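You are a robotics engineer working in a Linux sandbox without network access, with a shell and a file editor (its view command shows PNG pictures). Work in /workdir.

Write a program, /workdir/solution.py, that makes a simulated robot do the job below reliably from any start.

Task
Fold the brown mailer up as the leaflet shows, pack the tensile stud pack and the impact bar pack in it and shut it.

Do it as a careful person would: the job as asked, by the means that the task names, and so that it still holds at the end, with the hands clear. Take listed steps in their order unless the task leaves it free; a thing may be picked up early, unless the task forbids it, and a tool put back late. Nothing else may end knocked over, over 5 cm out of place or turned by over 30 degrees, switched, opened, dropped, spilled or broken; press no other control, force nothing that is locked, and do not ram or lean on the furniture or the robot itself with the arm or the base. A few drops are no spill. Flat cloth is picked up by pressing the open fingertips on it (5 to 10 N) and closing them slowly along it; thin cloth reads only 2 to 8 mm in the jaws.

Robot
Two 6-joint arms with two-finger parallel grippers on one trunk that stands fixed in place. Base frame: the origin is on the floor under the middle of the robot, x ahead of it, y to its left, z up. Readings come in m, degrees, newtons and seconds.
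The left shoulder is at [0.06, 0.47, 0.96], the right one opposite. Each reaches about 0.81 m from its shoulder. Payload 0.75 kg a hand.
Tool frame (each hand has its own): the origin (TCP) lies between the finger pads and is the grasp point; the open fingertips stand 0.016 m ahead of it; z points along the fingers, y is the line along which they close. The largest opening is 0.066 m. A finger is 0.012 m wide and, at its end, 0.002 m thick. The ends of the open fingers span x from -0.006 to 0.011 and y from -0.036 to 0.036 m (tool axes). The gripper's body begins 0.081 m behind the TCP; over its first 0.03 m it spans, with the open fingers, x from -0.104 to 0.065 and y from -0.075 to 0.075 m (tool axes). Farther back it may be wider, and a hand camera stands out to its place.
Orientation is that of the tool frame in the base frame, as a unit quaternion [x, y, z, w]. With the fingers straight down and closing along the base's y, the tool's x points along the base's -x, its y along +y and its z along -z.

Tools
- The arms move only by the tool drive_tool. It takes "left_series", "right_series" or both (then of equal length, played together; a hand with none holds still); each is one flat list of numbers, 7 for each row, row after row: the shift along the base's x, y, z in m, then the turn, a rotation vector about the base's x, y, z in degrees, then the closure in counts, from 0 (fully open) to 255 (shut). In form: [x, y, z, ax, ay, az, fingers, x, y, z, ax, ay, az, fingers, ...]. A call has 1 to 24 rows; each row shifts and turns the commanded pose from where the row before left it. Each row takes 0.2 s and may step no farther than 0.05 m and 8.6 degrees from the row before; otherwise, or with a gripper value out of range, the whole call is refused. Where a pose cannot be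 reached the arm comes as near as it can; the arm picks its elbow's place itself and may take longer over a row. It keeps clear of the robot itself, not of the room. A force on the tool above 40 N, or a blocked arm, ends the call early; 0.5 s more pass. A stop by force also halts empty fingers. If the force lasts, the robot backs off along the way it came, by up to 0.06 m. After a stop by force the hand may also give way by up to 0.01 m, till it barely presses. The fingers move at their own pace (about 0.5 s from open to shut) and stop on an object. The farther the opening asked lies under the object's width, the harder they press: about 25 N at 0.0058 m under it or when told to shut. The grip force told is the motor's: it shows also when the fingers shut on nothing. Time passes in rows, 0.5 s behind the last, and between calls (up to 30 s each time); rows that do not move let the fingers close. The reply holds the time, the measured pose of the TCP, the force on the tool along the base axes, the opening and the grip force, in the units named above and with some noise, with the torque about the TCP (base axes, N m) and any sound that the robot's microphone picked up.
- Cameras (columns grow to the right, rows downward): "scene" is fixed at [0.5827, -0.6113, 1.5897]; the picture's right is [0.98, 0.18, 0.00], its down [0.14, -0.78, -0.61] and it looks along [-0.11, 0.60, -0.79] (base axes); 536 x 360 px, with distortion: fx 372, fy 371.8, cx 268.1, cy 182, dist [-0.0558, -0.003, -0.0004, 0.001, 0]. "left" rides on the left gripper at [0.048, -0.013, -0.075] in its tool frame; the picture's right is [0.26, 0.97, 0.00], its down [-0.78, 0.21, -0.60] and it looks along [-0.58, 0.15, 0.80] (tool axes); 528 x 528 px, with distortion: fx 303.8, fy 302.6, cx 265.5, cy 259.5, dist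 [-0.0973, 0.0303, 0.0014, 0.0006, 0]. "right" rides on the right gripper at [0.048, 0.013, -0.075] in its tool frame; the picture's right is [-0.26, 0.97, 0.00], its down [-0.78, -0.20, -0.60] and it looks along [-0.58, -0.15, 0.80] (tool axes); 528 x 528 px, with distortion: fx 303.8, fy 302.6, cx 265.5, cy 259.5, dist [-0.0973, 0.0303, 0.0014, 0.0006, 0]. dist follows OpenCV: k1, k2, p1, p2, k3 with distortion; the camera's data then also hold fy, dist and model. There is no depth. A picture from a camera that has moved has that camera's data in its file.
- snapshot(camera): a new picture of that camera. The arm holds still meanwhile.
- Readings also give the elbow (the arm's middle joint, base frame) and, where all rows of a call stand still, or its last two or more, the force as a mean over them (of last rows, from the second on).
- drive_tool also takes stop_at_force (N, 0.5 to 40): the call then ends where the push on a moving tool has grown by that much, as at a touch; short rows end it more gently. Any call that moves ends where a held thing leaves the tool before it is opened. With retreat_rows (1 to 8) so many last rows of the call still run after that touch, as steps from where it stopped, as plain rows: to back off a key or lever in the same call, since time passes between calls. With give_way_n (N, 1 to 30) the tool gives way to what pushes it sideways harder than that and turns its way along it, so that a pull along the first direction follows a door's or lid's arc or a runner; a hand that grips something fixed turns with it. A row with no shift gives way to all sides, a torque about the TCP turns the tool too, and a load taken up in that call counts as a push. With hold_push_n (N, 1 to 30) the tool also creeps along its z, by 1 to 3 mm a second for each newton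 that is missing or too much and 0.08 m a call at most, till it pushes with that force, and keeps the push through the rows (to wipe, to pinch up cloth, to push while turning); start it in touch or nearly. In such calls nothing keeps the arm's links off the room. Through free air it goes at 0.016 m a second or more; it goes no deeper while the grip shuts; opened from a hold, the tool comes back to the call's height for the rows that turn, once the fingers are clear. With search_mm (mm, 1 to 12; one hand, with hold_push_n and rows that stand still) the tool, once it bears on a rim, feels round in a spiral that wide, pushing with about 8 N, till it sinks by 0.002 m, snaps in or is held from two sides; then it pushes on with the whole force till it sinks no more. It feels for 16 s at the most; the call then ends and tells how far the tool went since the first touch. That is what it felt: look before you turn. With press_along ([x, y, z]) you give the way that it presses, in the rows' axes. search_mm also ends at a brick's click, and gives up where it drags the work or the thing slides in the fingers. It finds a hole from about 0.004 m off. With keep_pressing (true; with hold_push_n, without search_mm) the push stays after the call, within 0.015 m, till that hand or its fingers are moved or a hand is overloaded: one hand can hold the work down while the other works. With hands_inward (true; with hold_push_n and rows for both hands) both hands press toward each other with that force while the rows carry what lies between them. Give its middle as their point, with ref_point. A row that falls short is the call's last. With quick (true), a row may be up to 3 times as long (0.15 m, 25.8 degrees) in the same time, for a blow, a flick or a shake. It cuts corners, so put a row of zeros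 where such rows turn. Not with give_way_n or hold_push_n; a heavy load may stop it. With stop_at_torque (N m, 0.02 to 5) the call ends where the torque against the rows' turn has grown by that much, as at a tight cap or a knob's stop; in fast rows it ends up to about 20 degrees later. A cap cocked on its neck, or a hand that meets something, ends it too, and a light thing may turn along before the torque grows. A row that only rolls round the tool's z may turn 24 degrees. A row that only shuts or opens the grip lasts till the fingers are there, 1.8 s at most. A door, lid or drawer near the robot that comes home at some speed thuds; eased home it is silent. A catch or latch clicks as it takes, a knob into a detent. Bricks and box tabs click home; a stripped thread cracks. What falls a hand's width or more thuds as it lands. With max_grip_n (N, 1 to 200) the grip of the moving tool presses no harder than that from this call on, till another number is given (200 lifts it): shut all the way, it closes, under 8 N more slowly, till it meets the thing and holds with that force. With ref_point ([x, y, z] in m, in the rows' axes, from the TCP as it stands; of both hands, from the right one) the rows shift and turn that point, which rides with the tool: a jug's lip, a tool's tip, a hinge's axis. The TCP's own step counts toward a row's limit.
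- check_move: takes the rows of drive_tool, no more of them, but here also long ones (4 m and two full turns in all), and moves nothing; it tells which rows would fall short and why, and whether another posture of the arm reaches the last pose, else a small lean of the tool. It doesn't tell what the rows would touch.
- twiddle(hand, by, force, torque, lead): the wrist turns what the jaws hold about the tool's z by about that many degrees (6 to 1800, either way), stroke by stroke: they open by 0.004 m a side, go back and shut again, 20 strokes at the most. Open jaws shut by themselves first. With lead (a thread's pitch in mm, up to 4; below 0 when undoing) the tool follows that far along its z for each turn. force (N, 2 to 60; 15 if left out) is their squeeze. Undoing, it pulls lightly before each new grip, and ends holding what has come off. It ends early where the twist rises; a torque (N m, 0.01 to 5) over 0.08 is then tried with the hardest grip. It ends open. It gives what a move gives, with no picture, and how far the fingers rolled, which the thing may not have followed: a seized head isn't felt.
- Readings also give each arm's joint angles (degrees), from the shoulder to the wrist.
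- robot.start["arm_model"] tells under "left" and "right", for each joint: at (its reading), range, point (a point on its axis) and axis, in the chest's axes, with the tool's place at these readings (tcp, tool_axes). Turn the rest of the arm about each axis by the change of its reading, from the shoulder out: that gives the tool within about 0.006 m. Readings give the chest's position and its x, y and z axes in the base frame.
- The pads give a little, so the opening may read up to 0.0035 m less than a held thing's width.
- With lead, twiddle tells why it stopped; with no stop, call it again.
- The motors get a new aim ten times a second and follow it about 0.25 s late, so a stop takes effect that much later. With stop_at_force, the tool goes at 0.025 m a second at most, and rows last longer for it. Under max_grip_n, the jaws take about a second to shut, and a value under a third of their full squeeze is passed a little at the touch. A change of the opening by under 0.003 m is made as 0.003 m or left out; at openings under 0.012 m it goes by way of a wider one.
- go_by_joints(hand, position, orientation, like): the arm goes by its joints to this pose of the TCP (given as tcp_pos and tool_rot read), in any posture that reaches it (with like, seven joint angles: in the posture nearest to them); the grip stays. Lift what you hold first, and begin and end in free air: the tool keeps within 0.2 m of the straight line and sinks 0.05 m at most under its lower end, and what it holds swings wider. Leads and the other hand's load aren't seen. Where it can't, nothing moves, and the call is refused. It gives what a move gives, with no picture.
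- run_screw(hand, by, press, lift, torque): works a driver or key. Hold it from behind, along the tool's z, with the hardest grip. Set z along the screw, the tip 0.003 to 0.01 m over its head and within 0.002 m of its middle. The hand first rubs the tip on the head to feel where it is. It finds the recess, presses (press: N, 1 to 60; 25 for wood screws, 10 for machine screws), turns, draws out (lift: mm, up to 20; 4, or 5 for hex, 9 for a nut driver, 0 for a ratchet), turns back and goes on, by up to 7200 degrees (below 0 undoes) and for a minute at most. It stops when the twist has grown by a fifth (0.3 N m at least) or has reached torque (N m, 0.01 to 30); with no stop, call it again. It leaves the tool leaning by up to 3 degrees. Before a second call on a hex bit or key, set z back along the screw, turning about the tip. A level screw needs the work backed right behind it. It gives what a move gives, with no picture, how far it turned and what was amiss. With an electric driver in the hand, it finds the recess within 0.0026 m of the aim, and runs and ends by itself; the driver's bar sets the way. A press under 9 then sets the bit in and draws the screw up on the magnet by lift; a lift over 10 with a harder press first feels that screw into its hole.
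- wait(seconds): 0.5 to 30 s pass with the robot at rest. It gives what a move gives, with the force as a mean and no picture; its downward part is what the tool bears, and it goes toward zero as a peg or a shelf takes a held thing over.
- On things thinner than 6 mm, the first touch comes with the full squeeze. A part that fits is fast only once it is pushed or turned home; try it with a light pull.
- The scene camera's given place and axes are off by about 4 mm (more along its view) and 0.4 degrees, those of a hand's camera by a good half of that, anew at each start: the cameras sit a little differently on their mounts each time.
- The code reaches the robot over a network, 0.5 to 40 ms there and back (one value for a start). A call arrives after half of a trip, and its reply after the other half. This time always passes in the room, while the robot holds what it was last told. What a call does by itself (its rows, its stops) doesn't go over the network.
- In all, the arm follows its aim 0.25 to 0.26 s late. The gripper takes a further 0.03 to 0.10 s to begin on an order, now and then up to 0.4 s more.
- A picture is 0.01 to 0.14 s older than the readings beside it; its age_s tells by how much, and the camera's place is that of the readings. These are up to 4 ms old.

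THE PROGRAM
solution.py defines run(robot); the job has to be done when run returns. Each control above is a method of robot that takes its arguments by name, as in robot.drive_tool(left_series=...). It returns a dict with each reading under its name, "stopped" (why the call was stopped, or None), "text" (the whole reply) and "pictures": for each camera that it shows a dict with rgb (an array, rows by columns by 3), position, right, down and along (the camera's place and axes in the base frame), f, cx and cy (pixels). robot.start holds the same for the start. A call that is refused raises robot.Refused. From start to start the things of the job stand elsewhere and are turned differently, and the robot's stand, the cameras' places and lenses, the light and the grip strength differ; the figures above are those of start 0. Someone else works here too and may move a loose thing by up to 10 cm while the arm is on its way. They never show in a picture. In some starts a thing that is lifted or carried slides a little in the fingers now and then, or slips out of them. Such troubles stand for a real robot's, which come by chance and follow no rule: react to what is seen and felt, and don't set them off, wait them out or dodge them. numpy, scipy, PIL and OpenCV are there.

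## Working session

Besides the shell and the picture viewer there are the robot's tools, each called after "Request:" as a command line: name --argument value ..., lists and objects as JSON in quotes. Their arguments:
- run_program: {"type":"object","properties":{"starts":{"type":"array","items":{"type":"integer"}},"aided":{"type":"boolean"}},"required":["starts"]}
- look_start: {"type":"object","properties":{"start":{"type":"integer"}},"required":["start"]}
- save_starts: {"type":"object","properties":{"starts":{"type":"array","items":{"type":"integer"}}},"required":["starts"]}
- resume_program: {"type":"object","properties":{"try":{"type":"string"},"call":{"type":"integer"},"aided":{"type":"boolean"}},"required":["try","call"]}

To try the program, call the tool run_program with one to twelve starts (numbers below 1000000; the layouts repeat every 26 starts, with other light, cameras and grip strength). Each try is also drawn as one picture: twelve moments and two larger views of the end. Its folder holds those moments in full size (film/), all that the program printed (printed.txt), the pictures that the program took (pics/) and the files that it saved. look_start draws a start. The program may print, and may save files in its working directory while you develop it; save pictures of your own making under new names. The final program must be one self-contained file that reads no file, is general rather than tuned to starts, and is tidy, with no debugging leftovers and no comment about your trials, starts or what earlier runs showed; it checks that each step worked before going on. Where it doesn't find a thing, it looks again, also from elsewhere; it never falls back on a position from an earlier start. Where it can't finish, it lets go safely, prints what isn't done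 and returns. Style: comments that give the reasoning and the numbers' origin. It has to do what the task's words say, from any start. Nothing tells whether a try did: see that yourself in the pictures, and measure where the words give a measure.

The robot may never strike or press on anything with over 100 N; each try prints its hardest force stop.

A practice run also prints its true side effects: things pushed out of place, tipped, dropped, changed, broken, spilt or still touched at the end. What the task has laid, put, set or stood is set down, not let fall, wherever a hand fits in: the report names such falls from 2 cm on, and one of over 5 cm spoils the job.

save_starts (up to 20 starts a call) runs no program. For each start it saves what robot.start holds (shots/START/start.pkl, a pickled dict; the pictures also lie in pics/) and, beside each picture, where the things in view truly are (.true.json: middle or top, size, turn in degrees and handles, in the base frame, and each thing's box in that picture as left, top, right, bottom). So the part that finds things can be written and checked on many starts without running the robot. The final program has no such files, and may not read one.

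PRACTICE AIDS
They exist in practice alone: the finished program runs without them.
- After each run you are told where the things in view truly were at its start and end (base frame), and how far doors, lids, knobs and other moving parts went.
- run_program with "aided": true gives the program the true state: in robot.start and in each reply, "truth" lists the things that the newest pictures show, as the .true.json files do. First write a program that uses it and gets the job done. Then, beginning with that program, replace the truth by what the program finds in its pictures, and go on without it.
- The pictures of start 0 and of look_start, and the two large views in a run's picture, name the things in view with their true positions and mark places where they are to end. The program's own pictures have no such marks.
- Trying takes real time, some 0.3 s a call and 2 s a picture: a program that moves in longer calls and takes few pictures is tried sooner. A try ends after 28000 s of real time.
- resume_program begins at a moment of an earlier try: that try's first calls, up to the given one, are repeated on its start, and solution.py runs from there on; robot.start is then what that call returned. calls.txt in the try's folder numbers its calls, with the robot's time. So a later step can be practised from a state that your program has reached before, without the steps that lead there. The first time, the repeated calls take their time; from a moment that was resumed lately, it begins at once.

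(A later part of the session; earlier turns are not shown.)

```bash
cd /workdir; cat dev/ops.py
```

```text
V=lambda *a:np.array(a,float); O=np.zeros(3); I4=np.eye(4)
def face(ang,name,u,v,off=THICK/2):
    """point on a panel's outer face, and the direction that folds it; u,v are the flat blank's coordinates"""
    T=panel_poses(I4,ang)[name]; return ap(T,[u,v,-off]),T[:3,2]
def low_corner(R,y):
    C=np.array([(x,y,16.) for x in(0,9.5)]); z=C@R[2]; return C[z<z.min()+.3].mean(0)
SIDES=[(d,f) for d in range(-45,46,9) for f in(1,-1)]; SIDECOST=np.array([(d/30)**2 for d,f in SIDES])
def jaws(p,out,lean,w,face=.5,low=False,**k):
    """jaws along out; face>0: the outer finger's pad, face<0: the inner finger's back"""
    R=[tilted(out,lean,d,f) for d,f in SIDES]; y=[f*np.sign(face)*(w/2+abs(face)) for d,f in SIDES]
    return At(p,R,w,[low_corner(r,v) if low else (4.5,v,16) for r,v in zip(R,y)],cost=SIDECOST,**k)
def volume(b,h,W): return swept(b.A[h],[(w.T,w.w) for w in W])
def ear_way(b,name,top=152,r=43,h=26):
    sx=1 if name[-1]=='R' else -1; sy=1 if name[0]=='b' else -1; wall='back' if sy>0 else 'front'; f0=b.ang[name]
    def at(t,gap=0,**k):
        ang={name:t}; p,n=face({**b.ang,**ang},name,sx*(94.9+r),sy*(61.5+h))
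        return At(p-n*gap,n=n,ang=ang,f=n*1.4*(gap==0),**k)
    g=14+.3*max(-f0,0); return [at(f0,g,back=60),at(f0,g,back=25),at(f0,g)]+[at(t,touch=(name,)) for t in np.r_[np.linspace(f0+12,top-6,8),top]]
def pinch_way(b,name,G,states,away,back=(65,35),w=36,between=()):
    """the hand rides on a panel through these hinge states; G holds the grasps (point, direction, cost) in the flat blank"""
    R=np.array([frame((*z,0),EZ*f) for p,z,c in G for f in(1,-1)]); P=np.repeat([(*p,0) for p,z,c in G],2,0); C=np.repeat([c for p,z,c in G],2)
    def at(ang,d=O,**k): T=panel_poses(I4,{**b.ang,**ang})[name]; return At(ap(T,P)+d,T[:3,:3]@R,ang=ang,cost=C/len(states),skip=(name,),touch=between,B=ang.get('B'),**k)
    return [at(states[0],back=d,w=w) for d in(*back,0)]+[at(a,w=0) for a in states]+[at(states[-1],V(*e),back=d,w=14) for d,e in away]
def wing_way(b,k,l0,end=48):
    sx=1 if k=='R' else -1; w0=b.ang['wing'+k]
    G=[((sx*(87+r),120.6+u),(-sx*np.sin(np.radians(g)),-np.cos(np.radians(g))),((g-12)/15)**2+((r-32)/5)**2) for r,u in((28,83),(33,81),(38,79)) for g in range(0,50,5)]
    S=[(l0,w0),((l0-2)/2,w0),(-2,w0),(-2,15),(-2,30),(-1,45),(0,60),(0,75),(2,93),(14,93),(26,92),(38,91),(end,91)]
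    return pinch_way(b,'wing'+k,G,[dict(lid=l,wingL=t,wingR=t) for l,t in S],((0,O),(28,O),(32,(sx*35,0,10)),(32,(sx*45,0,60))))
def lid_way(b,x,u,angles,f=3,gap=12):
    def at(t,g=0,**k):
        ang={'lid':t}; p,n=face({**b.ang,**ang},'lid',x,120.6+u); return At(p-n*g,n=n,ang=ang,f=n*f*(g==0),cost=(1+ANY[:,:,2]@-n)*6,**k)
    return [at(angles[0],gap,back=50),at(angles[0],gap)]+[at(t,touch=('lid','tuck')) for t in angles]
def backstop_way(b,x=-5):
    """shut fingers behind the back wall: their flank overhangs its upper edge"""
    R=ANY[ANY[:,2,2]<-np.cos(np.radians(46))]; C=R@(CORNERS-TIP).T; D=R@np.array([(u,v,-1) for u in(-.42,.27) for v in(-.39,.39)]).T; z=40
    y=np.minimum(C[:,1],C[:,1]+D[:,1]*(59-z-C[:,2])/np.maximum(D[:,2],.2)).min(1); p=np.c_[x+0*y,62.9-y,z+0*y]
    return [At(p+d,R,cost=((y+10)/5)**2,touch=t) for d,t in(((0,14,60),()),((0,12,0),()),((0,-1,0),('back','lid')))]
def tuck_way(b,k,top=92):
    sx=1 if k=='R' else -1; l=b.ang['lid']; t0=b.ang['tuck']
    G=[((sx*67,240.1+r),(-sx*np.cos(np.radians(g)),-np.sin(np.radians(g))),((r-27)/5)**2+(g/20)**2) for r in(23,27,31) for g in range(-15,36,5)]
    return pinch_way(b,'tuck',G,[dict(lid=l,tuck=t) for t in np.linspace(t0,top,7)]+[dict(lid=l,tuck=t) for t in(top-18,top-36)],((0,O),(28,O),(45,(0,0,10)),(45,(0,-10,60))),w=22)
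def corner_way(b,sx,d=28,w=42,x=0):
    """open jaws across the lid's front corner: one finger on the tuck, one over the lid"""
    l0,t0=b.ang['lid'],b.ang['tuck']; S=[(a,f) for a in range(0,41,5) for f in(1,-1)]
    def at(l,t,g,off=0,**k):
        ang=dict(lid=l,tuck=t); A={**b.ang,**ang}; p,n=face(A,'tuck',x,240.1+d,1.4+off); q,m=face(A,'lid',x,240.1,1.4+g); h=(p-q)@m; y=(-h*m+np.sqrt(w*w-h*h)*np.cross(EX,m)*-1*-1*np.sign(np.cross(EX,m)[1]))/w
        z=np.cross(EX,y); z*=np.sign(z@m); R=[frame(z-sx*EX*np.tan(np.radians(a)),y*f) for a,f in S]
        pt=[(4.5 if a==0 else 9.5*(r[:,0]@z>0),-f*w/2,16) for r,(a,f) in zip(R,S)]
        return At(p,R,w,pt,ang=ang,cost=[(a/25)**2 for a,f in S],f=(n*np.interp(t-t0,[0,45],[0,4])+m*np.interp(l-l0,[3,15],[0,3]))*(off==0),skip=('lid','tuck'),**k)
    return [at(l0,t0,10,8,back=50),at(l0,t0,10,8)]+[at(l0+dl,t,g) for dl,t,g in((0,t0+10,8),(2,(t0+100)/2+5,6),(3,100,4),(3,112,2))]+[at(max(l,l0+4),t,0) for l,t in((59,112),(63,112),(67,111),(70,109),(73,107),(74,105))]
def hold_way(b,spots,lean=45,**k):
    tilt=np.degrees(np.arccos(-ANY[:,2,2])); i=tilt<lean+1
    R=np.tile(ANY[i],(len(spots),1,1)); p=np.repeat([(x,y,1.4) for x,y,*_ in spots],i.sum(),0); c=np.concatenate([(tilt[i]/30)**2+sum(s[2:]) for s in spots])
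    return [At(p,R,n=-EZ,cost=c,back=z,**k) for z in(70,30,0)]
class Edge:
    """a free edge of the flat blank: its point e, outward direction, the hinge that it turns about, the lift's angle and forces"""
    def __init__(s,e,out,c,axis,top,fn,ft,names,fade=((25,50),(1,.6))): s.fade=fade; s.e=V(*e,-1.4); s.out=out; s.c=V(*c,-1.4); s.axis=axis; s.top=top; s.fn=fn; s.ft=ft; s.names=names
    def X(s,t,shift=O): return about(s.c+shift,s.axis*t)
LID=('back','lid','tuck','wingL','wingR')
def back_edge(ft=6.2,top=39): return Edge((-112,224.8),hor(109.6),(0,66),EX,top,1.8,ft,LID,((28,39),(1,.9)))
def front_edge(x,top=51): return Edge((x,-120.4),-EY,(0,-61.5),-EX,top,3.4,10,('front',))
def side_edge(k):
    sx=1 if k=='R' else -1; return Edge((sx*221.7,0),sx*EX,(sx*157.4,0),-sx*EY,51,2.2,9,('outer'+k,'top'+k,'inner'+k))
def pry_way(E):
    J=lambda p,**k:jaws(p,E.out,8,66,1,True,skip=E.names,**k)
    return [J(E.e+E.out*9+EZ*70),J(E.e+E.out*9+EZ*9),J(E.e+E.out*9),J(ap(E.X(E.top),E.e))]
OVER=((139,6),(144,9))
def press_force(t,f,out,down): return unit(arc(O,1-down,t+90,out)-down*EZ)*f
def front_way(b,x,t0):
    c=V(x,-61.5,0); out=-EY; e=arc(c,58.9,t0,out,off=1.4); p=V(x,e[1]-6,max(e[2]-9,2)); J=lambda p,l,w,t,**k:jaws(p,out,l,w,.5,True,ang={'front':t},skip=('front',),**k)
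    S=[J(p+EZ*70,14,62,t0),J(p,14,62,t0)]
    for t,l,w,m,d in((t0+5,15,62,9,0),(35,17,60,9,0),(50,20,56,9,0),(65,20,50,10,.2),(80,20,44,11,.5),(95,20,36,12.5,.6),(110,20,28,14,.6),(122,18,20,15,.6),(133,15,14,15.5,.5)):
        t=max(t,t0+5)
        S.append(J(arc(c-EX*max(t-80,0)/7,58.9,t,out,off=1.4)-arc(O,m,max(90-l,t),out),l,w,t,f=arc(O,np.interp(t,[30,110],[3.6,5.2]),max(t,40)+90,out)-arc(O,5*d,t,out)-EX*2*d))
    S+=[J(arc(c-EX*8,44,t,out,off=1.4),14,14,t,f=press_force(t,f,out,.5)) for t,f in OVER]
    for k in S: k.cost=((np.degrees(np.arcsin(-k.R[:,0,2]))-32)/30)**2
    return S
def back_way(b,ang):
    E=back_edge(); x=-35; c=V(x,61.5,0); e=ap(panel_poses(I4,ang)['wingL'],E.e); b0,l0=ang['back'],ang['lid']
    J=lambda p,l,t,d,o=E.out,**k:jaws(p,o,l,0,-2,True,ang={'back':t,'lid':l0+d},touch=LID,**k); p=e-EZ*min(14,e[2]-1)
    S=[J(p+E.out*8+EZ*70,24,b0,0),J(p+E.out*8,24,b0,0)]
    for t,d in((b0+2,2),(b0+11,8),(28,12),(44,12),(60,12),(76,12)):
        t=min(max(t,b0+d),80)
        X=panel_poses(I4,{'back':t,'lid':l0+d})['wingL']; th=t+l0+d; l=np.interp(th,[30,60,95],[24,26,35]); o=unit(E.out+(EY-E.out)*np.interp(th,[45,90],[0,1]))
        S.append(J(ap(X,E.e-E.out*2)-arc(O,16,max(110-l,th),EY),l,t,d,o,f=X[:3,:3]@(-E.out*np.interp(th,[25,50],[1.5,0])+EZ*1.6)))
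    S+=[J(arc(c-EX*30,100,93,EY,off=1.4),45,88,8,EY,f=-EY*2.5)]+[J(arc(c,49,t,EY,off=1.4),l,t,d-l0,EY,f=arc(O,f,t+90,EY)) for t,l,d,f in((92,45,0,4.5),(105,45,0,5),(120,44,-5,6.5),(132,42,-22,9))]
    S+=[J(arc(c,49,t,EY,off=1.4),42,t,104-t-l0,EY,f=press_force(t,f+3,EY,.5)) for t,f in OVER]
    return S+[jaws(c+p,EY,l,0,-2,True,skip=LID) for p,l in(((0,-25,45),42),((0,5,52),45),((-20,30,110),40),((-60,30,190),30))]
HULL=np.array([c[:3]+c[3:]*u for c in BOXES for u in np.ndindex(5,5,5) for u in[np.array(u)/2-1] if (abs(u)==1).sum()>1],np.float32)
def lid_stop(at):
    """how well the hand stops the lid while the back wall goes over"""
    P=HULL@np.swapaxes(at.R,1,2).astype(np.float32)+(at.T[:,None,:3,3]-arc((0,61.5,0),59.1,144,EY)).astype(np.float32); d=np.hypot(P[...,1],P[...,2]); a=np.degrees(np.arctan2(P[...,2],P[...,1])); x=abs(P[...,0])
    wide=np.where((x<np.where(d<120,145,92))&(d<185),a,150).min(1); a=np.where((x<80)&(d<165),a,150); i=a.argmin(1); k=np.arange(len(i)); a=a[k,i]
    return ((a-104)/5)**2+(over(d[k,i],100,999)/10)**2+(over(a-wide,0,3)/2)**2
class Side:
    """one double side wall as a chain of three hinges"""
    def __init__(s,k): s.k=k; s.sx=1 if k=='R' else -1; s.out=s.sx*EX; s.names=('outer'+k,'top'+k,'inner'+k); s.C=s.out*98.3
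    def at(s,o,t,i,d,off=1.4): return arc(s.C+arc(O,59.1,o,s.out)+arc(O,6.7,o+t,s.out),d,o+t+i,s.out,off=off)
    def tip(s,o,t,i,lean,m): return s.at(o,t,i,57.6)-arc(O,m,max(110-lean,o+t+i),s.out)
    def J(s,p,l,w,face=-2,**k): return jaws(p,s.out,l,w,face,skip=s.names+('fear'+s.k,'bear'+s.k),**k)
    def lift(s,ang):
        o0,t0,i0=[ang[n] for n in s.names]; out=s.out; p=s.tip(o0,t0,i0,35,15); p[2]=max(p[2],1); S=[s.J(p+out*8+EZ*70,35,0),s.J(p+out*8,35,0),s.J(p,35,0,f=-out*1.5)]
        for o,l,m in((12,38,15),(27,42,16),(45,44,18),(60,42,20),(75,38,22),(90,34,24)):
            S.append(s.J(s.tip(o,t0+8,i0+8,l,m),l,0,f=arc(O,1.4,o+t0+i0+106,out)))
        return S
    def roll(s,ang):
        o0,t0,i0=[ang[n] for n in s.names]; out=s.out; p=s.tip(o0,t0,i0,38,38)+out*16; S=[s.J(p+arc(O,70,62,out),38,0),s.J(p,38,0)]; i=i0+12
        for o,l,w in((o0+8,38,0),((o0+96)/2,36,0),(88,34,10)): S.append(s.J(s.tip(o,t0+6,i0+6,l,39),l,w,f=arc(O,2,o+t0+i0+125,out)))
        for t,l,w in((18,32,18),(35,28,26),(55,24,34),(72,20,38)): S.append(s.J(s.at(92,t,i,18),l,w,f=arc(O,4.5,92+t+i+90+max(60-t,0)/2,out)))
        return S+[s.J(out*x+EZ*z,l,w,-.1,f=-EZ*f) for x,z,l,w,f in((72,46,14,36,4),(69,35,8,36,3),(67,23,3,36,2),(66,10,0,36,1))]
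def brace_way(sx):
    """open fingers laid across the sloping tops of both ears of one side"""
    out=sx*EX; S=[(l,d,f) for l in(48,54,60) for d in(0,) for f in(1,-1)]; R=[frame(-out*np.sin(np.radians(l))-EZ*np.cos(np.radians(l)),EY*f) for l,d,f in S]
    pt=[(14.3,0,0) if r[2,0]<0 else (-7.2,0,0) for r in R]; N=('fear'+'LR'[sx>0],'bear'+'LR'[sx>0])
    return [At(out*94.9+EZ*z,R,w,pt,cost=[(l-54)**2/36 for l,d,f in S],skip=N,f=-EZ*f) for z,w,f in((130,60,0),(72,60,0),(62,60,5),(55,44,8),(50,28,10),(45,12,12))]
class Hand:
    def __init__(s,b,h): s.b=b; s.h=h; s.a=b.A[h]; s.names=()
    def T(s,p,R=None): R=s.R if R is None else R; return s.b.B0@pose(R,np.asarray(p,float)-R@s.a.pt)
    @property
    def p(s): return s.b.tip(s.h)
    @property
    def R(s): return (inv(s.b.B0)@s.a.goal)[:3,:3]
    @property
    def aim(s): return ap(inv(s.b.B0)@s.a.goal,s.a.pt)
    @property
    def F(s): return s.b.B0[:3,:3].T@s.a.force
    @property
    def other(s): return Hand(s.b,OTHER[s.h])
    def go(s,*W,**k): return s.b.go(**{s.h:list(W)},**k)
    def to(s,p,f=None,w=None,v=40,free=False,**k): return s.go((s.T(p),f,w),v=v,free=free,**k)
    def say(s,t,snap=False):
        if snap: s.b.snap('scene')
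        s.b.say(t+f' w={s.a.w:.0f}',*s.names,hands=[s.h])
    def plan(s,S,tag='',**k): return plan(s.b,s.h,S,tag,**k)
    def follow(s,W,v=50,w=30,free=False,loaded=True,**k):
        s.a.pt=W[-1].pt; return s.go(*[(x.T,x.f*loaded,x.w) for x in W],v=v,w=w,free=free,**k)
    def arrive(s,W):
        s.a.pt=W[0].pt; travel(s.b,s.h,W[0].T,W[0].w)
        if len(W)>1: s.follow(W[1:],80,free=True); s.b.settle(s.h)
    def trace(s,W,fmax=10,gain=.8,v=40,w=25,tag='',snap=(),x=O):
        """the load that the model lacks is learnt from the joints' deflection"""
        for i,k in enumerate(W):
            t=k.f+x; t=t*min(1,fmax/(np.linalg.norm(t)+1e-9)); s.a.pt=k.pt
            s.go((k.T,t,k.w),v=v,w=w,free=False); x=t-k.f+gain*(s.F-t)
            if tag: s.say(f'{tag}{i}',i in snap)
        return x
    def leave(s,d=None):
        if s.b.holder and s.b.holder[0]==s.h: s.b.holder=None
        d=-70*s.R[:,2] if d is None else V(*d); goal=s.T(s.aim+d)
        if s.go((s.T(s.aim),O,None),s.T(s.aim+unit(d)*15),goal,v=80)['stopped']: s.go((goal,O,None),v=80)
    def home(s): home(s.b,s.h)
    def look(s,**ranges): look(s.b,[s.h],**ranges)
    def hold(s,spots,avoid,f=16,extra=(),cost=None,**k):
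        S=hold_way(s.b,spots,**k); o=s.other.a
        if cost: S[-1].cost=S[-1].cost+cost(S[-1])
        s.press(s.plan(S,'hold',avoid=np.vstack([avoid,swept(o,[(o.goal,o.width)])]),extra=extra,same=True),f)
    def press(s,W,f):
        s.arrive(W[:2]); glance(s.b,OTHER[s.h]); p=W[-1].p; s.to(p+EZ*6,free=True,v=60); s.b.settle(s.h); s.to(p,v=25); s.to(p,f=-EZ*f,hold=1); s.b.holder=(s.h,f); s.say('hold')
    def dwell(s,t=20): s.b.take(s.b.r.wait(seconds=t))
    def pry(s,W,E):
        """friction lift: open jaws, the outer finger's pad on the edge"""
        s.arrive(W[:2]); out=E.out; s.to(E.e+out*9-EZ,f=-EZ*4,v=15,hold=1); s.say('landed')
        if s.p[2]<-4.6: s.to(E.e+out*9+EZ,f=O,v=20); s.to(E.e+out*1.5+EZ,v=20,hold=1); s.to(E.e+out*1.5-EZ,f=-EZ*3,v=15,hold=1); s.say('again')
        s.to(E.e*[1,1,0]+EZ*s.p[2]-out*1.5,f=-out*E.ft-EZ*3,v=15,hold=1)
        for _ in range(3):
            if -s.F@out>E.ft*.6: break
            s.to(s.p-out*2,v=15,hold=1)
        s.say('push'); p=s.p; s.go(*[(s.T(p+EZ*z),-out*E.ft+EZ*f,None) for z,f in((0,-2),(0,-1),(0,0),(.4,.4),(.8,.8))],hold=1,free=False); s.say('eased'); p=s.p*[1,1,0]+p*EZ; X=lambda t:E.X(t,p-E.e)
        s.go(*[(s.T(ap(X(t),p)),X(t)[:3,:3]@(-out*E.ft*np.interp(t,*E.fade)+EZ*E.fn*min(1,t/14)),None) for t in np.linspace(E.top/13,E.top,6)],v=45,free=False); s.say('pry')
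        s.go(*[(s.T(ap(X(t),p+out*d)),O,None) for d,t in((3,E.top-5),(12,E.top*.6))],v=40,free=False); s.leave((0,0,60))
    def overfold(s,W,name,c,out,r,goal,f):
        """pushes a wall over in steps, each aimed from where the fingertip has got to, and lets the crease set"""
        def angle(): d=s.p-c; return np.degrees(np.arctan2(d[2],d@out))-.7
        t=angle(); force=lambda t,f:press_force(t,f,out,np.interp(t,(108,135),(0,.45)))
        for k in range(20):
            s.say(f'over {t:.1f} f {f:.0f}')
            if t>goal-2.5: break
            u=min(t+(10 if t<125 else 6),goal); k=min(W,key=lambda k:abs(k.ang[name]-u)); s.a.pt=k.pt; s.go((s.T(arc(c,r,u+.7,out),k.R),force(u,f),k.w),v=25,hold=1,free=False); t0,t=t,angle()
            if f>=21 and t<t0+1: break
            f=min(21,f+np.clip((u-t)*.5,.5,4))
        s.to(s.p,f=force(t,f*.85)); s.dwell(25); s.say(f'held {angle():.1f}')
def pinch(b,h,force=14): b.grip(h,255,6,max_grip_n=force); b.A[h].pinching=True
def release(b,h,w=14): b.grip(h,cnt(w),3,max_grip_n=200); b.A[h].pinching=False
def until(done,op,tries):
    for _ in range(tries):
        if done(): return
        op()
    need(done())
def raise_back(b):
    s=Hand(b,'left'); s.names=('back','lid','bearL'); E=back_edge(); lifted=lambda:b.ang['back']*1.6+b.ang['lid']>4
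    P=s.plan(pry_way(E),'pry',avoid=(),same=True); W=s.plan(back_way(b,dict(back=7,lid=1)),'back',avoid=())
    s.other.hold([(-20+dx,y,abs(dx)/30+(y+40)/25) for dx in(0,30,60) for y in(-48,-32,-16)],volume(b,s.h,P+W[:-4]),20,cost=lid_stop,lean=54)
    forces=iter((4,4.7,5.4,6.2))
    def pry(): s.pry(P,back_edge(6.2,20)); s.say('first',True); s.pry(P,back_edge(next(forces))); b.ang.update(back=5,lid=-1); s.look(back=(0,12,1),lid=(-4,12,1))
    until(lifted,pry,4); W=s.plan(back_way(b,b.ang),'back')
    s.arrive(W[:2]); s.follow(W[2:5],v=50); s.say('lift'); s.follow(W[5:8],v=80); s.say('up'); s.follow(W[8:10],v=70); s.follow(W[10:11],v=30); s.overfold(W[10:-4],'back',V(W[-5].p[0],61.5,0),EY,49,146,5)
    b.ang.update(back=83,lid=-12); s.follow(W[-4:-2],v=60); s.follow(W[-2:],v=100,free=True); s.other.leave(); look(b,back=(40,100),lid=(-40,20),bearL=(-20,4),bearR=(-20,4))
def front_plans(b,ways,offsets,ys,same,extra=()):
    """the best of these ways for the right hand, together with a holder as nearly in line with it as there is room"""
    options=[]
    for x,S in ways:
        W=plan(b,'right',S,avoid=(),same=same,strict=False); c=b.last
        if options and c>min(o[0] for o in options): continue
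        H=plan(b,'left',hold_way(b,[(x-dx,y,(dx/35)**2) for dx in offsets for y in ys if abs(x-dx)<90]),avoid=volume(b,'right',W),same=True,strict=False,extra=extra); options.append((c+b.last,x,W,H))
    return min(options,key=lambda o:o[0])
def front_pry(b):
    y={x:ap(inv(b.mat)@b.B0,(x,-120,0))[1] for x in(75,40,-40,-75)}
    ways=[(x,pry_way(front_edge(x))) for x in y]
    for x,S in ways: S[0].cost=S[0].cost*(1 if y[x]<-216 else 8)+25*(y[x]>=-216)
    return front_plans(b,ways,(0,20,40),(-20,10,40),True)
def front_sweep(b,t0): return front_plans(b,[(x,front_way(b,x,t0)) for x in(78,55,32)],(25,42,60,80),(12,28),False,[card(b.B0,{**b.ang,'front':t},('front','fearL')) for t in(60,78,96,114,132,150)])
def loosen_front(b):
    s=Hand(b,'right'); s.names=('front','fearR'); o=s.other; top=51 if plate_gap(pose_row(b.B0),'front')[0]>5 else 29
    c,x,P,H=front_pry(b); log('front pry',round(c),x,H[-1].p.round(),'mat y',ap(inv(b.mat)@b.B0,[x,-120,0])[1].round(),top); need(c<100); o.press(H,20)
    def pry(): s.pry(P,front_edge(x,top)); b.ang['front']=top*.4; s.look(front=(0,30,1))
    until(lambda:b.ang['front']>7,pry,3); o.leave(); look(b)
def raise_front(b):
    s=Hand(b,'right'); s.names=('front','fearR'); o=s.other
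    c,x,W,H=front_sweep(b,b.ang['front']); log('front sweep',round(c),x,H[-1].p.round()); need(c<150); o.press(H,22)
    s.arrive(W[:2]); s.follow(W[2:7]); s.say('up'); s.follow(W[7:-2],v=35); s.follow(W[-2:-1],v=25); s.overfold(W[-4:],'front',V(x-8,-61.5,0),-EY,44,145,8)
    b.ang['front']=85; s.follow(W[-3:-9:-1],loaded=False); s.leave((0,-10,70)); o.leave(); look(b,front=(10,104),fearL=(-24,4),fearR=(-24,4))
def fold_ears(b,k):
    s=Hand(b,'right' if k=='R' else 'left'); sx=1 if k=='R' else -1; N=[n for n in('bear'+k,'fear'+k) if b.ang[n]<75]; W=[]; a0=dict(b.ang)
    for n in N: W+=s.plan(ear_way(b,n),n,avoid=()); b.ang[n]=90
    b.ang=a0; s.other.hold([(-sx*x,0,(x-30)/30) for x in(30,50,70)],volume(b,s.h,W),12)
    for n in N:
        wall=PANELS[n]['parent']; s.names=(n,wall); W=s.plan(ear_way(b,n),n); s.arrive(W[:3]); s.follow(W[3:-3],v=60); s.trace(W[-3:],fmax=4,tag=n); s.dwell()
        b.ang[n]=88; s.follow(W[-2:-7:-1],v=70,loaded=False); s.leave(); ranges={wall:(60,94),n:(-20,110,3)}
        if n==N[-1]: s.other.leave(); look(b,**ranges)
        else: s.look(**ranges)
def roll_side(b,k):
    s=Hand(b,'right' if k=='R' else 'left'); D=Side(k); o=s.other; out=D.out; s.names=D.names+('front','back'); E=side_edge(k); outer,top,inner=D.names; brace=not b.latched
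    if not brace or b.ang[outer]<28:
        P=s.plan(pry_way(E),'pry',same=True,avoid=()); W=s.plan(D.lift(dict(zip(D.names,(0,2,16)))),'lift',avoid=())
        if not brace: W+=s.plan(D.roll(dict(zip(D.names,(42,3,18)))),'roll',avoid=())
        o.hold([(-D.sx*x,0,x/30) for x in(0,25,50,65)],volume(b,s.h,P+W),18)
    def pry(): s.pry(P,E); b.ang.update({top:2,inner:14}); s.look(**{inner:(-2,34)})
    def lift():
        W=s.plan(D.lift(b.ang),'lift'); s.arrive(W[:2]); s.follow(W[2:],v=50); s.say('lift'); b.ang[outer]=42; s.follow(W[-2:-6:-1],loaded=False,v=60); s.leave((30*D.sx,0,60)); s.look(**{outer:(0,60),inner:(0,40)})
    until(lambda:D.at(*[b.ang[n] for n in D.names],57.6)[2]>8,pry,5); until(lambda:b.ang[outer]>=28,lift,2)
    if brace:
        if b.holder: o.leave()
        W=o.plan(brace_way(-D.sx),'brace',same=True); o.arrive(W[:2]); o.follow(W[2:],v=12,hold=2); s.say('braced')
    W=s.plan(D.roll(b.ang),'roll'); s.arrive(W[:2]); s.follow(W[2:-5],v=35,w=15); s.say('top'); s.follow(W[-5:],v=25,w=15); s.say('down')
    b.ang.update(dict.fromkeys(D.names,90.)); s.a.pt=TIP; s.to(out*85+EZ*11,f=O,w=32,v=20); o.leave((0,0,40)); b.clicks=0
    s.to(out*92+EZ*11,f=O,w=20,v=20,hold=2); s.say('half')
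    for _ in range(3):
        if not s.to(out*95+EZ*11,w=5,v=20,hold=5)['stopped']: break
    s.say('shut'); b.grip(s.h,cnt(38),4); s.to(s.p+EZ*70,v=60,free=True); s.say('out'); b.grip(s.h,255,4)
    s.to(out*94.5+EZ*68,free=True); b.settle(s.h); s.to(out*94.5+EZ*61,v=15); s.to(out*94+EZ*60.5,f=-EZ*12,hold=3); s.say('press'); s.leave((0,0,30))
    if b.clicks:
        b.latched.add(k); b.ang.update({'fear'+k:90.,'bear'+k:90.,'front':88.,'back':88.}); look(b,back=(70,94),front=(70,94),lid=(-40,10))
    else: look(b,**{outer:(30,96),top:(0,100,4),inner:(0,110,4)})
def shift(b,target,n=13):
    B=b.B0; H={h:Hand(b,h) for h in HANDS}; k=int(max(np.linalg.norm(ap(target,(x,0,0))-ap(B,(x,0,0))) for x in(-128,128))/25)+1
    Bs=[interp(B,target,u) for u in np.linspace(0,1,k+1)]; W={}; avoid=()
    for h,sx in(('left',-1),('right',1)):
        spots=[(sx*x,y,abs(x-128)/30+abs(y)/40) for x in(30,70,128,185) for y in(-30,0,30)]; at=lambda X,i:hold_way(b,spots,B=X)[i]
        W[h]=plan(b,h,[at(B,0),at(B,2),at(Bs[k//2],2),at(target,2),at(target,0)],'shift',avoid=avoid,same=True); avoid=swept(b.A[h],[(w.T,0) for w in W[h][:2]])
    G={}; P={}
    for h,s in H.items():
        s.arrive(W[h][:1]); h=='left' and glance(b,'right'); P[h]=p=W[h][1].p; s.to(p+EZ*6,free=True,v=70); b.settle(h); s.to(p,v=25); s.to(p,f=(0,0,-n),hold=1); G[h]=inv(B)@s.T((*p[:2],s.p[2]))
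    x={h:np.zeros(3) for h in H}
    for X0,X in zip(Bs,Bs[1:]):
        W={}
        for h,s in H.items():
            d=B[:3,:3].T@(ap(X,P[h])-ap(X0,P[h])); f=.35*n*d/max(np.linalg.norm(d),4)+x[h]-EZ*n
            W[h]=[(interp(X0,X,.15)@G[h],f,None),(X@G[h],f,None)]
        b.go(**W,v=40,free=False)
        for h,s in H.items(): x[h]=np.clip(x[h]+.5*(s.F-B[:3,:3].T@s.a.f)*[1,1,0],-2,2)
    b.say('shift')
    for h,s in H.items(): s.a.qd=s.a.q.copy()
    b.go(**{h:[(s.a.goal,(0,0,-n),None),(s.a.goal,(0,0,0),None),s.a.goal@pose(p=[0,0,-15]),s.a.goal@pose(p=[0,0,-70])] for h,s in H.items()},v=80)
    b.B0=target; look(b,slack=30); D=inv(target)@b.B0; log('shifted',D[:2,3],rv(D[:3,:3])[2])
def move_way(b,target):
    """the mailer is taken by its front wall once that stands, else by its lid"""
    states=[dict(B=pose(p=EZ*z)@interp(b.B0,target,u)) for u,z in((0,0),(0,2.5),(.33,2.5),(.67,2.5),(1,2.5),(1,0))]; away=((0,O),(35,O),(70,O))
    if b.ang['front']>65: return pinch_way(b,'front',[((x,-99),(np.sin(np.radians(g)),np.cos(np.radians(g))),(g/30)**2+abs(x)/60) for x in(-55,-28,28,55) for g in range(-50,51,10)],states,away)
    return pinch_way(b,'lid',[((sx*60,226),(-sx*np.sin(np.radians(g)),-np.cos(np.radians(g))),(g/40)**2) for sx in(-1,1) for g in range(-20,81,10)],states,away,(100,60),between=('tuck','wingL','wingR'))
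def plan_move(b,target):
    options=[]
    for u in(1,.66,.4):
        for h in HANDS: X=interp(b.B0,target,u); W=plan(b,h,move_way(b,X),same=True,strict=False,avoid=()); options.append((b.last+40*(1-u),h,W,X,b.low))
        if min(o[0] for o in options)<25: break
    return min(options,key=lambda o:o[0])
def move_box(b,target):
    c,h,W,X,low=plan_move(b,target); log('move',h,round(c),low,X[:2,3].round(),round(yaw_of(X))); need(c<150); s=Hand(b,h); travel(b,OTHER[h],PARK[OTHER[h]])
    s.arrive(W[:2]); glance(b,h); s.follow(W[2:3],80,free=True); b.settle(h); pinch(b,h); s.say('pinched'); s.follow(W[3:9],v=70,w=20,free=True,hold=1); b.B0=X; s.say('moved')
    release(b,h); s.follow(W[10:],v=80,free=True); look(b,slack=20); D=inv(X)@b.B0; log('moved',D[:2,3],rv(D[:3,:3])[2])
def surroundings(b,mat,board):
    b.mat=mat; b.board=board
    b.things={'leaflet':(mat@pose(rot([-25,0,0]),[0,216,0])@pose(p=[0,50,148]),V(300,50,150)),'board':(board,V(75,100,13))}
def need(c):
    if not c: raise Stop()
def where():
    import traceback; return [l.strip().split(', ',1)[-1] for l in traceback.format_exc().split('\n') if ', line' in l or 'Error' in l][1:]
def run(robot):
    try: main(robot)
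    except Exception: log('STOPPED',*where())
```

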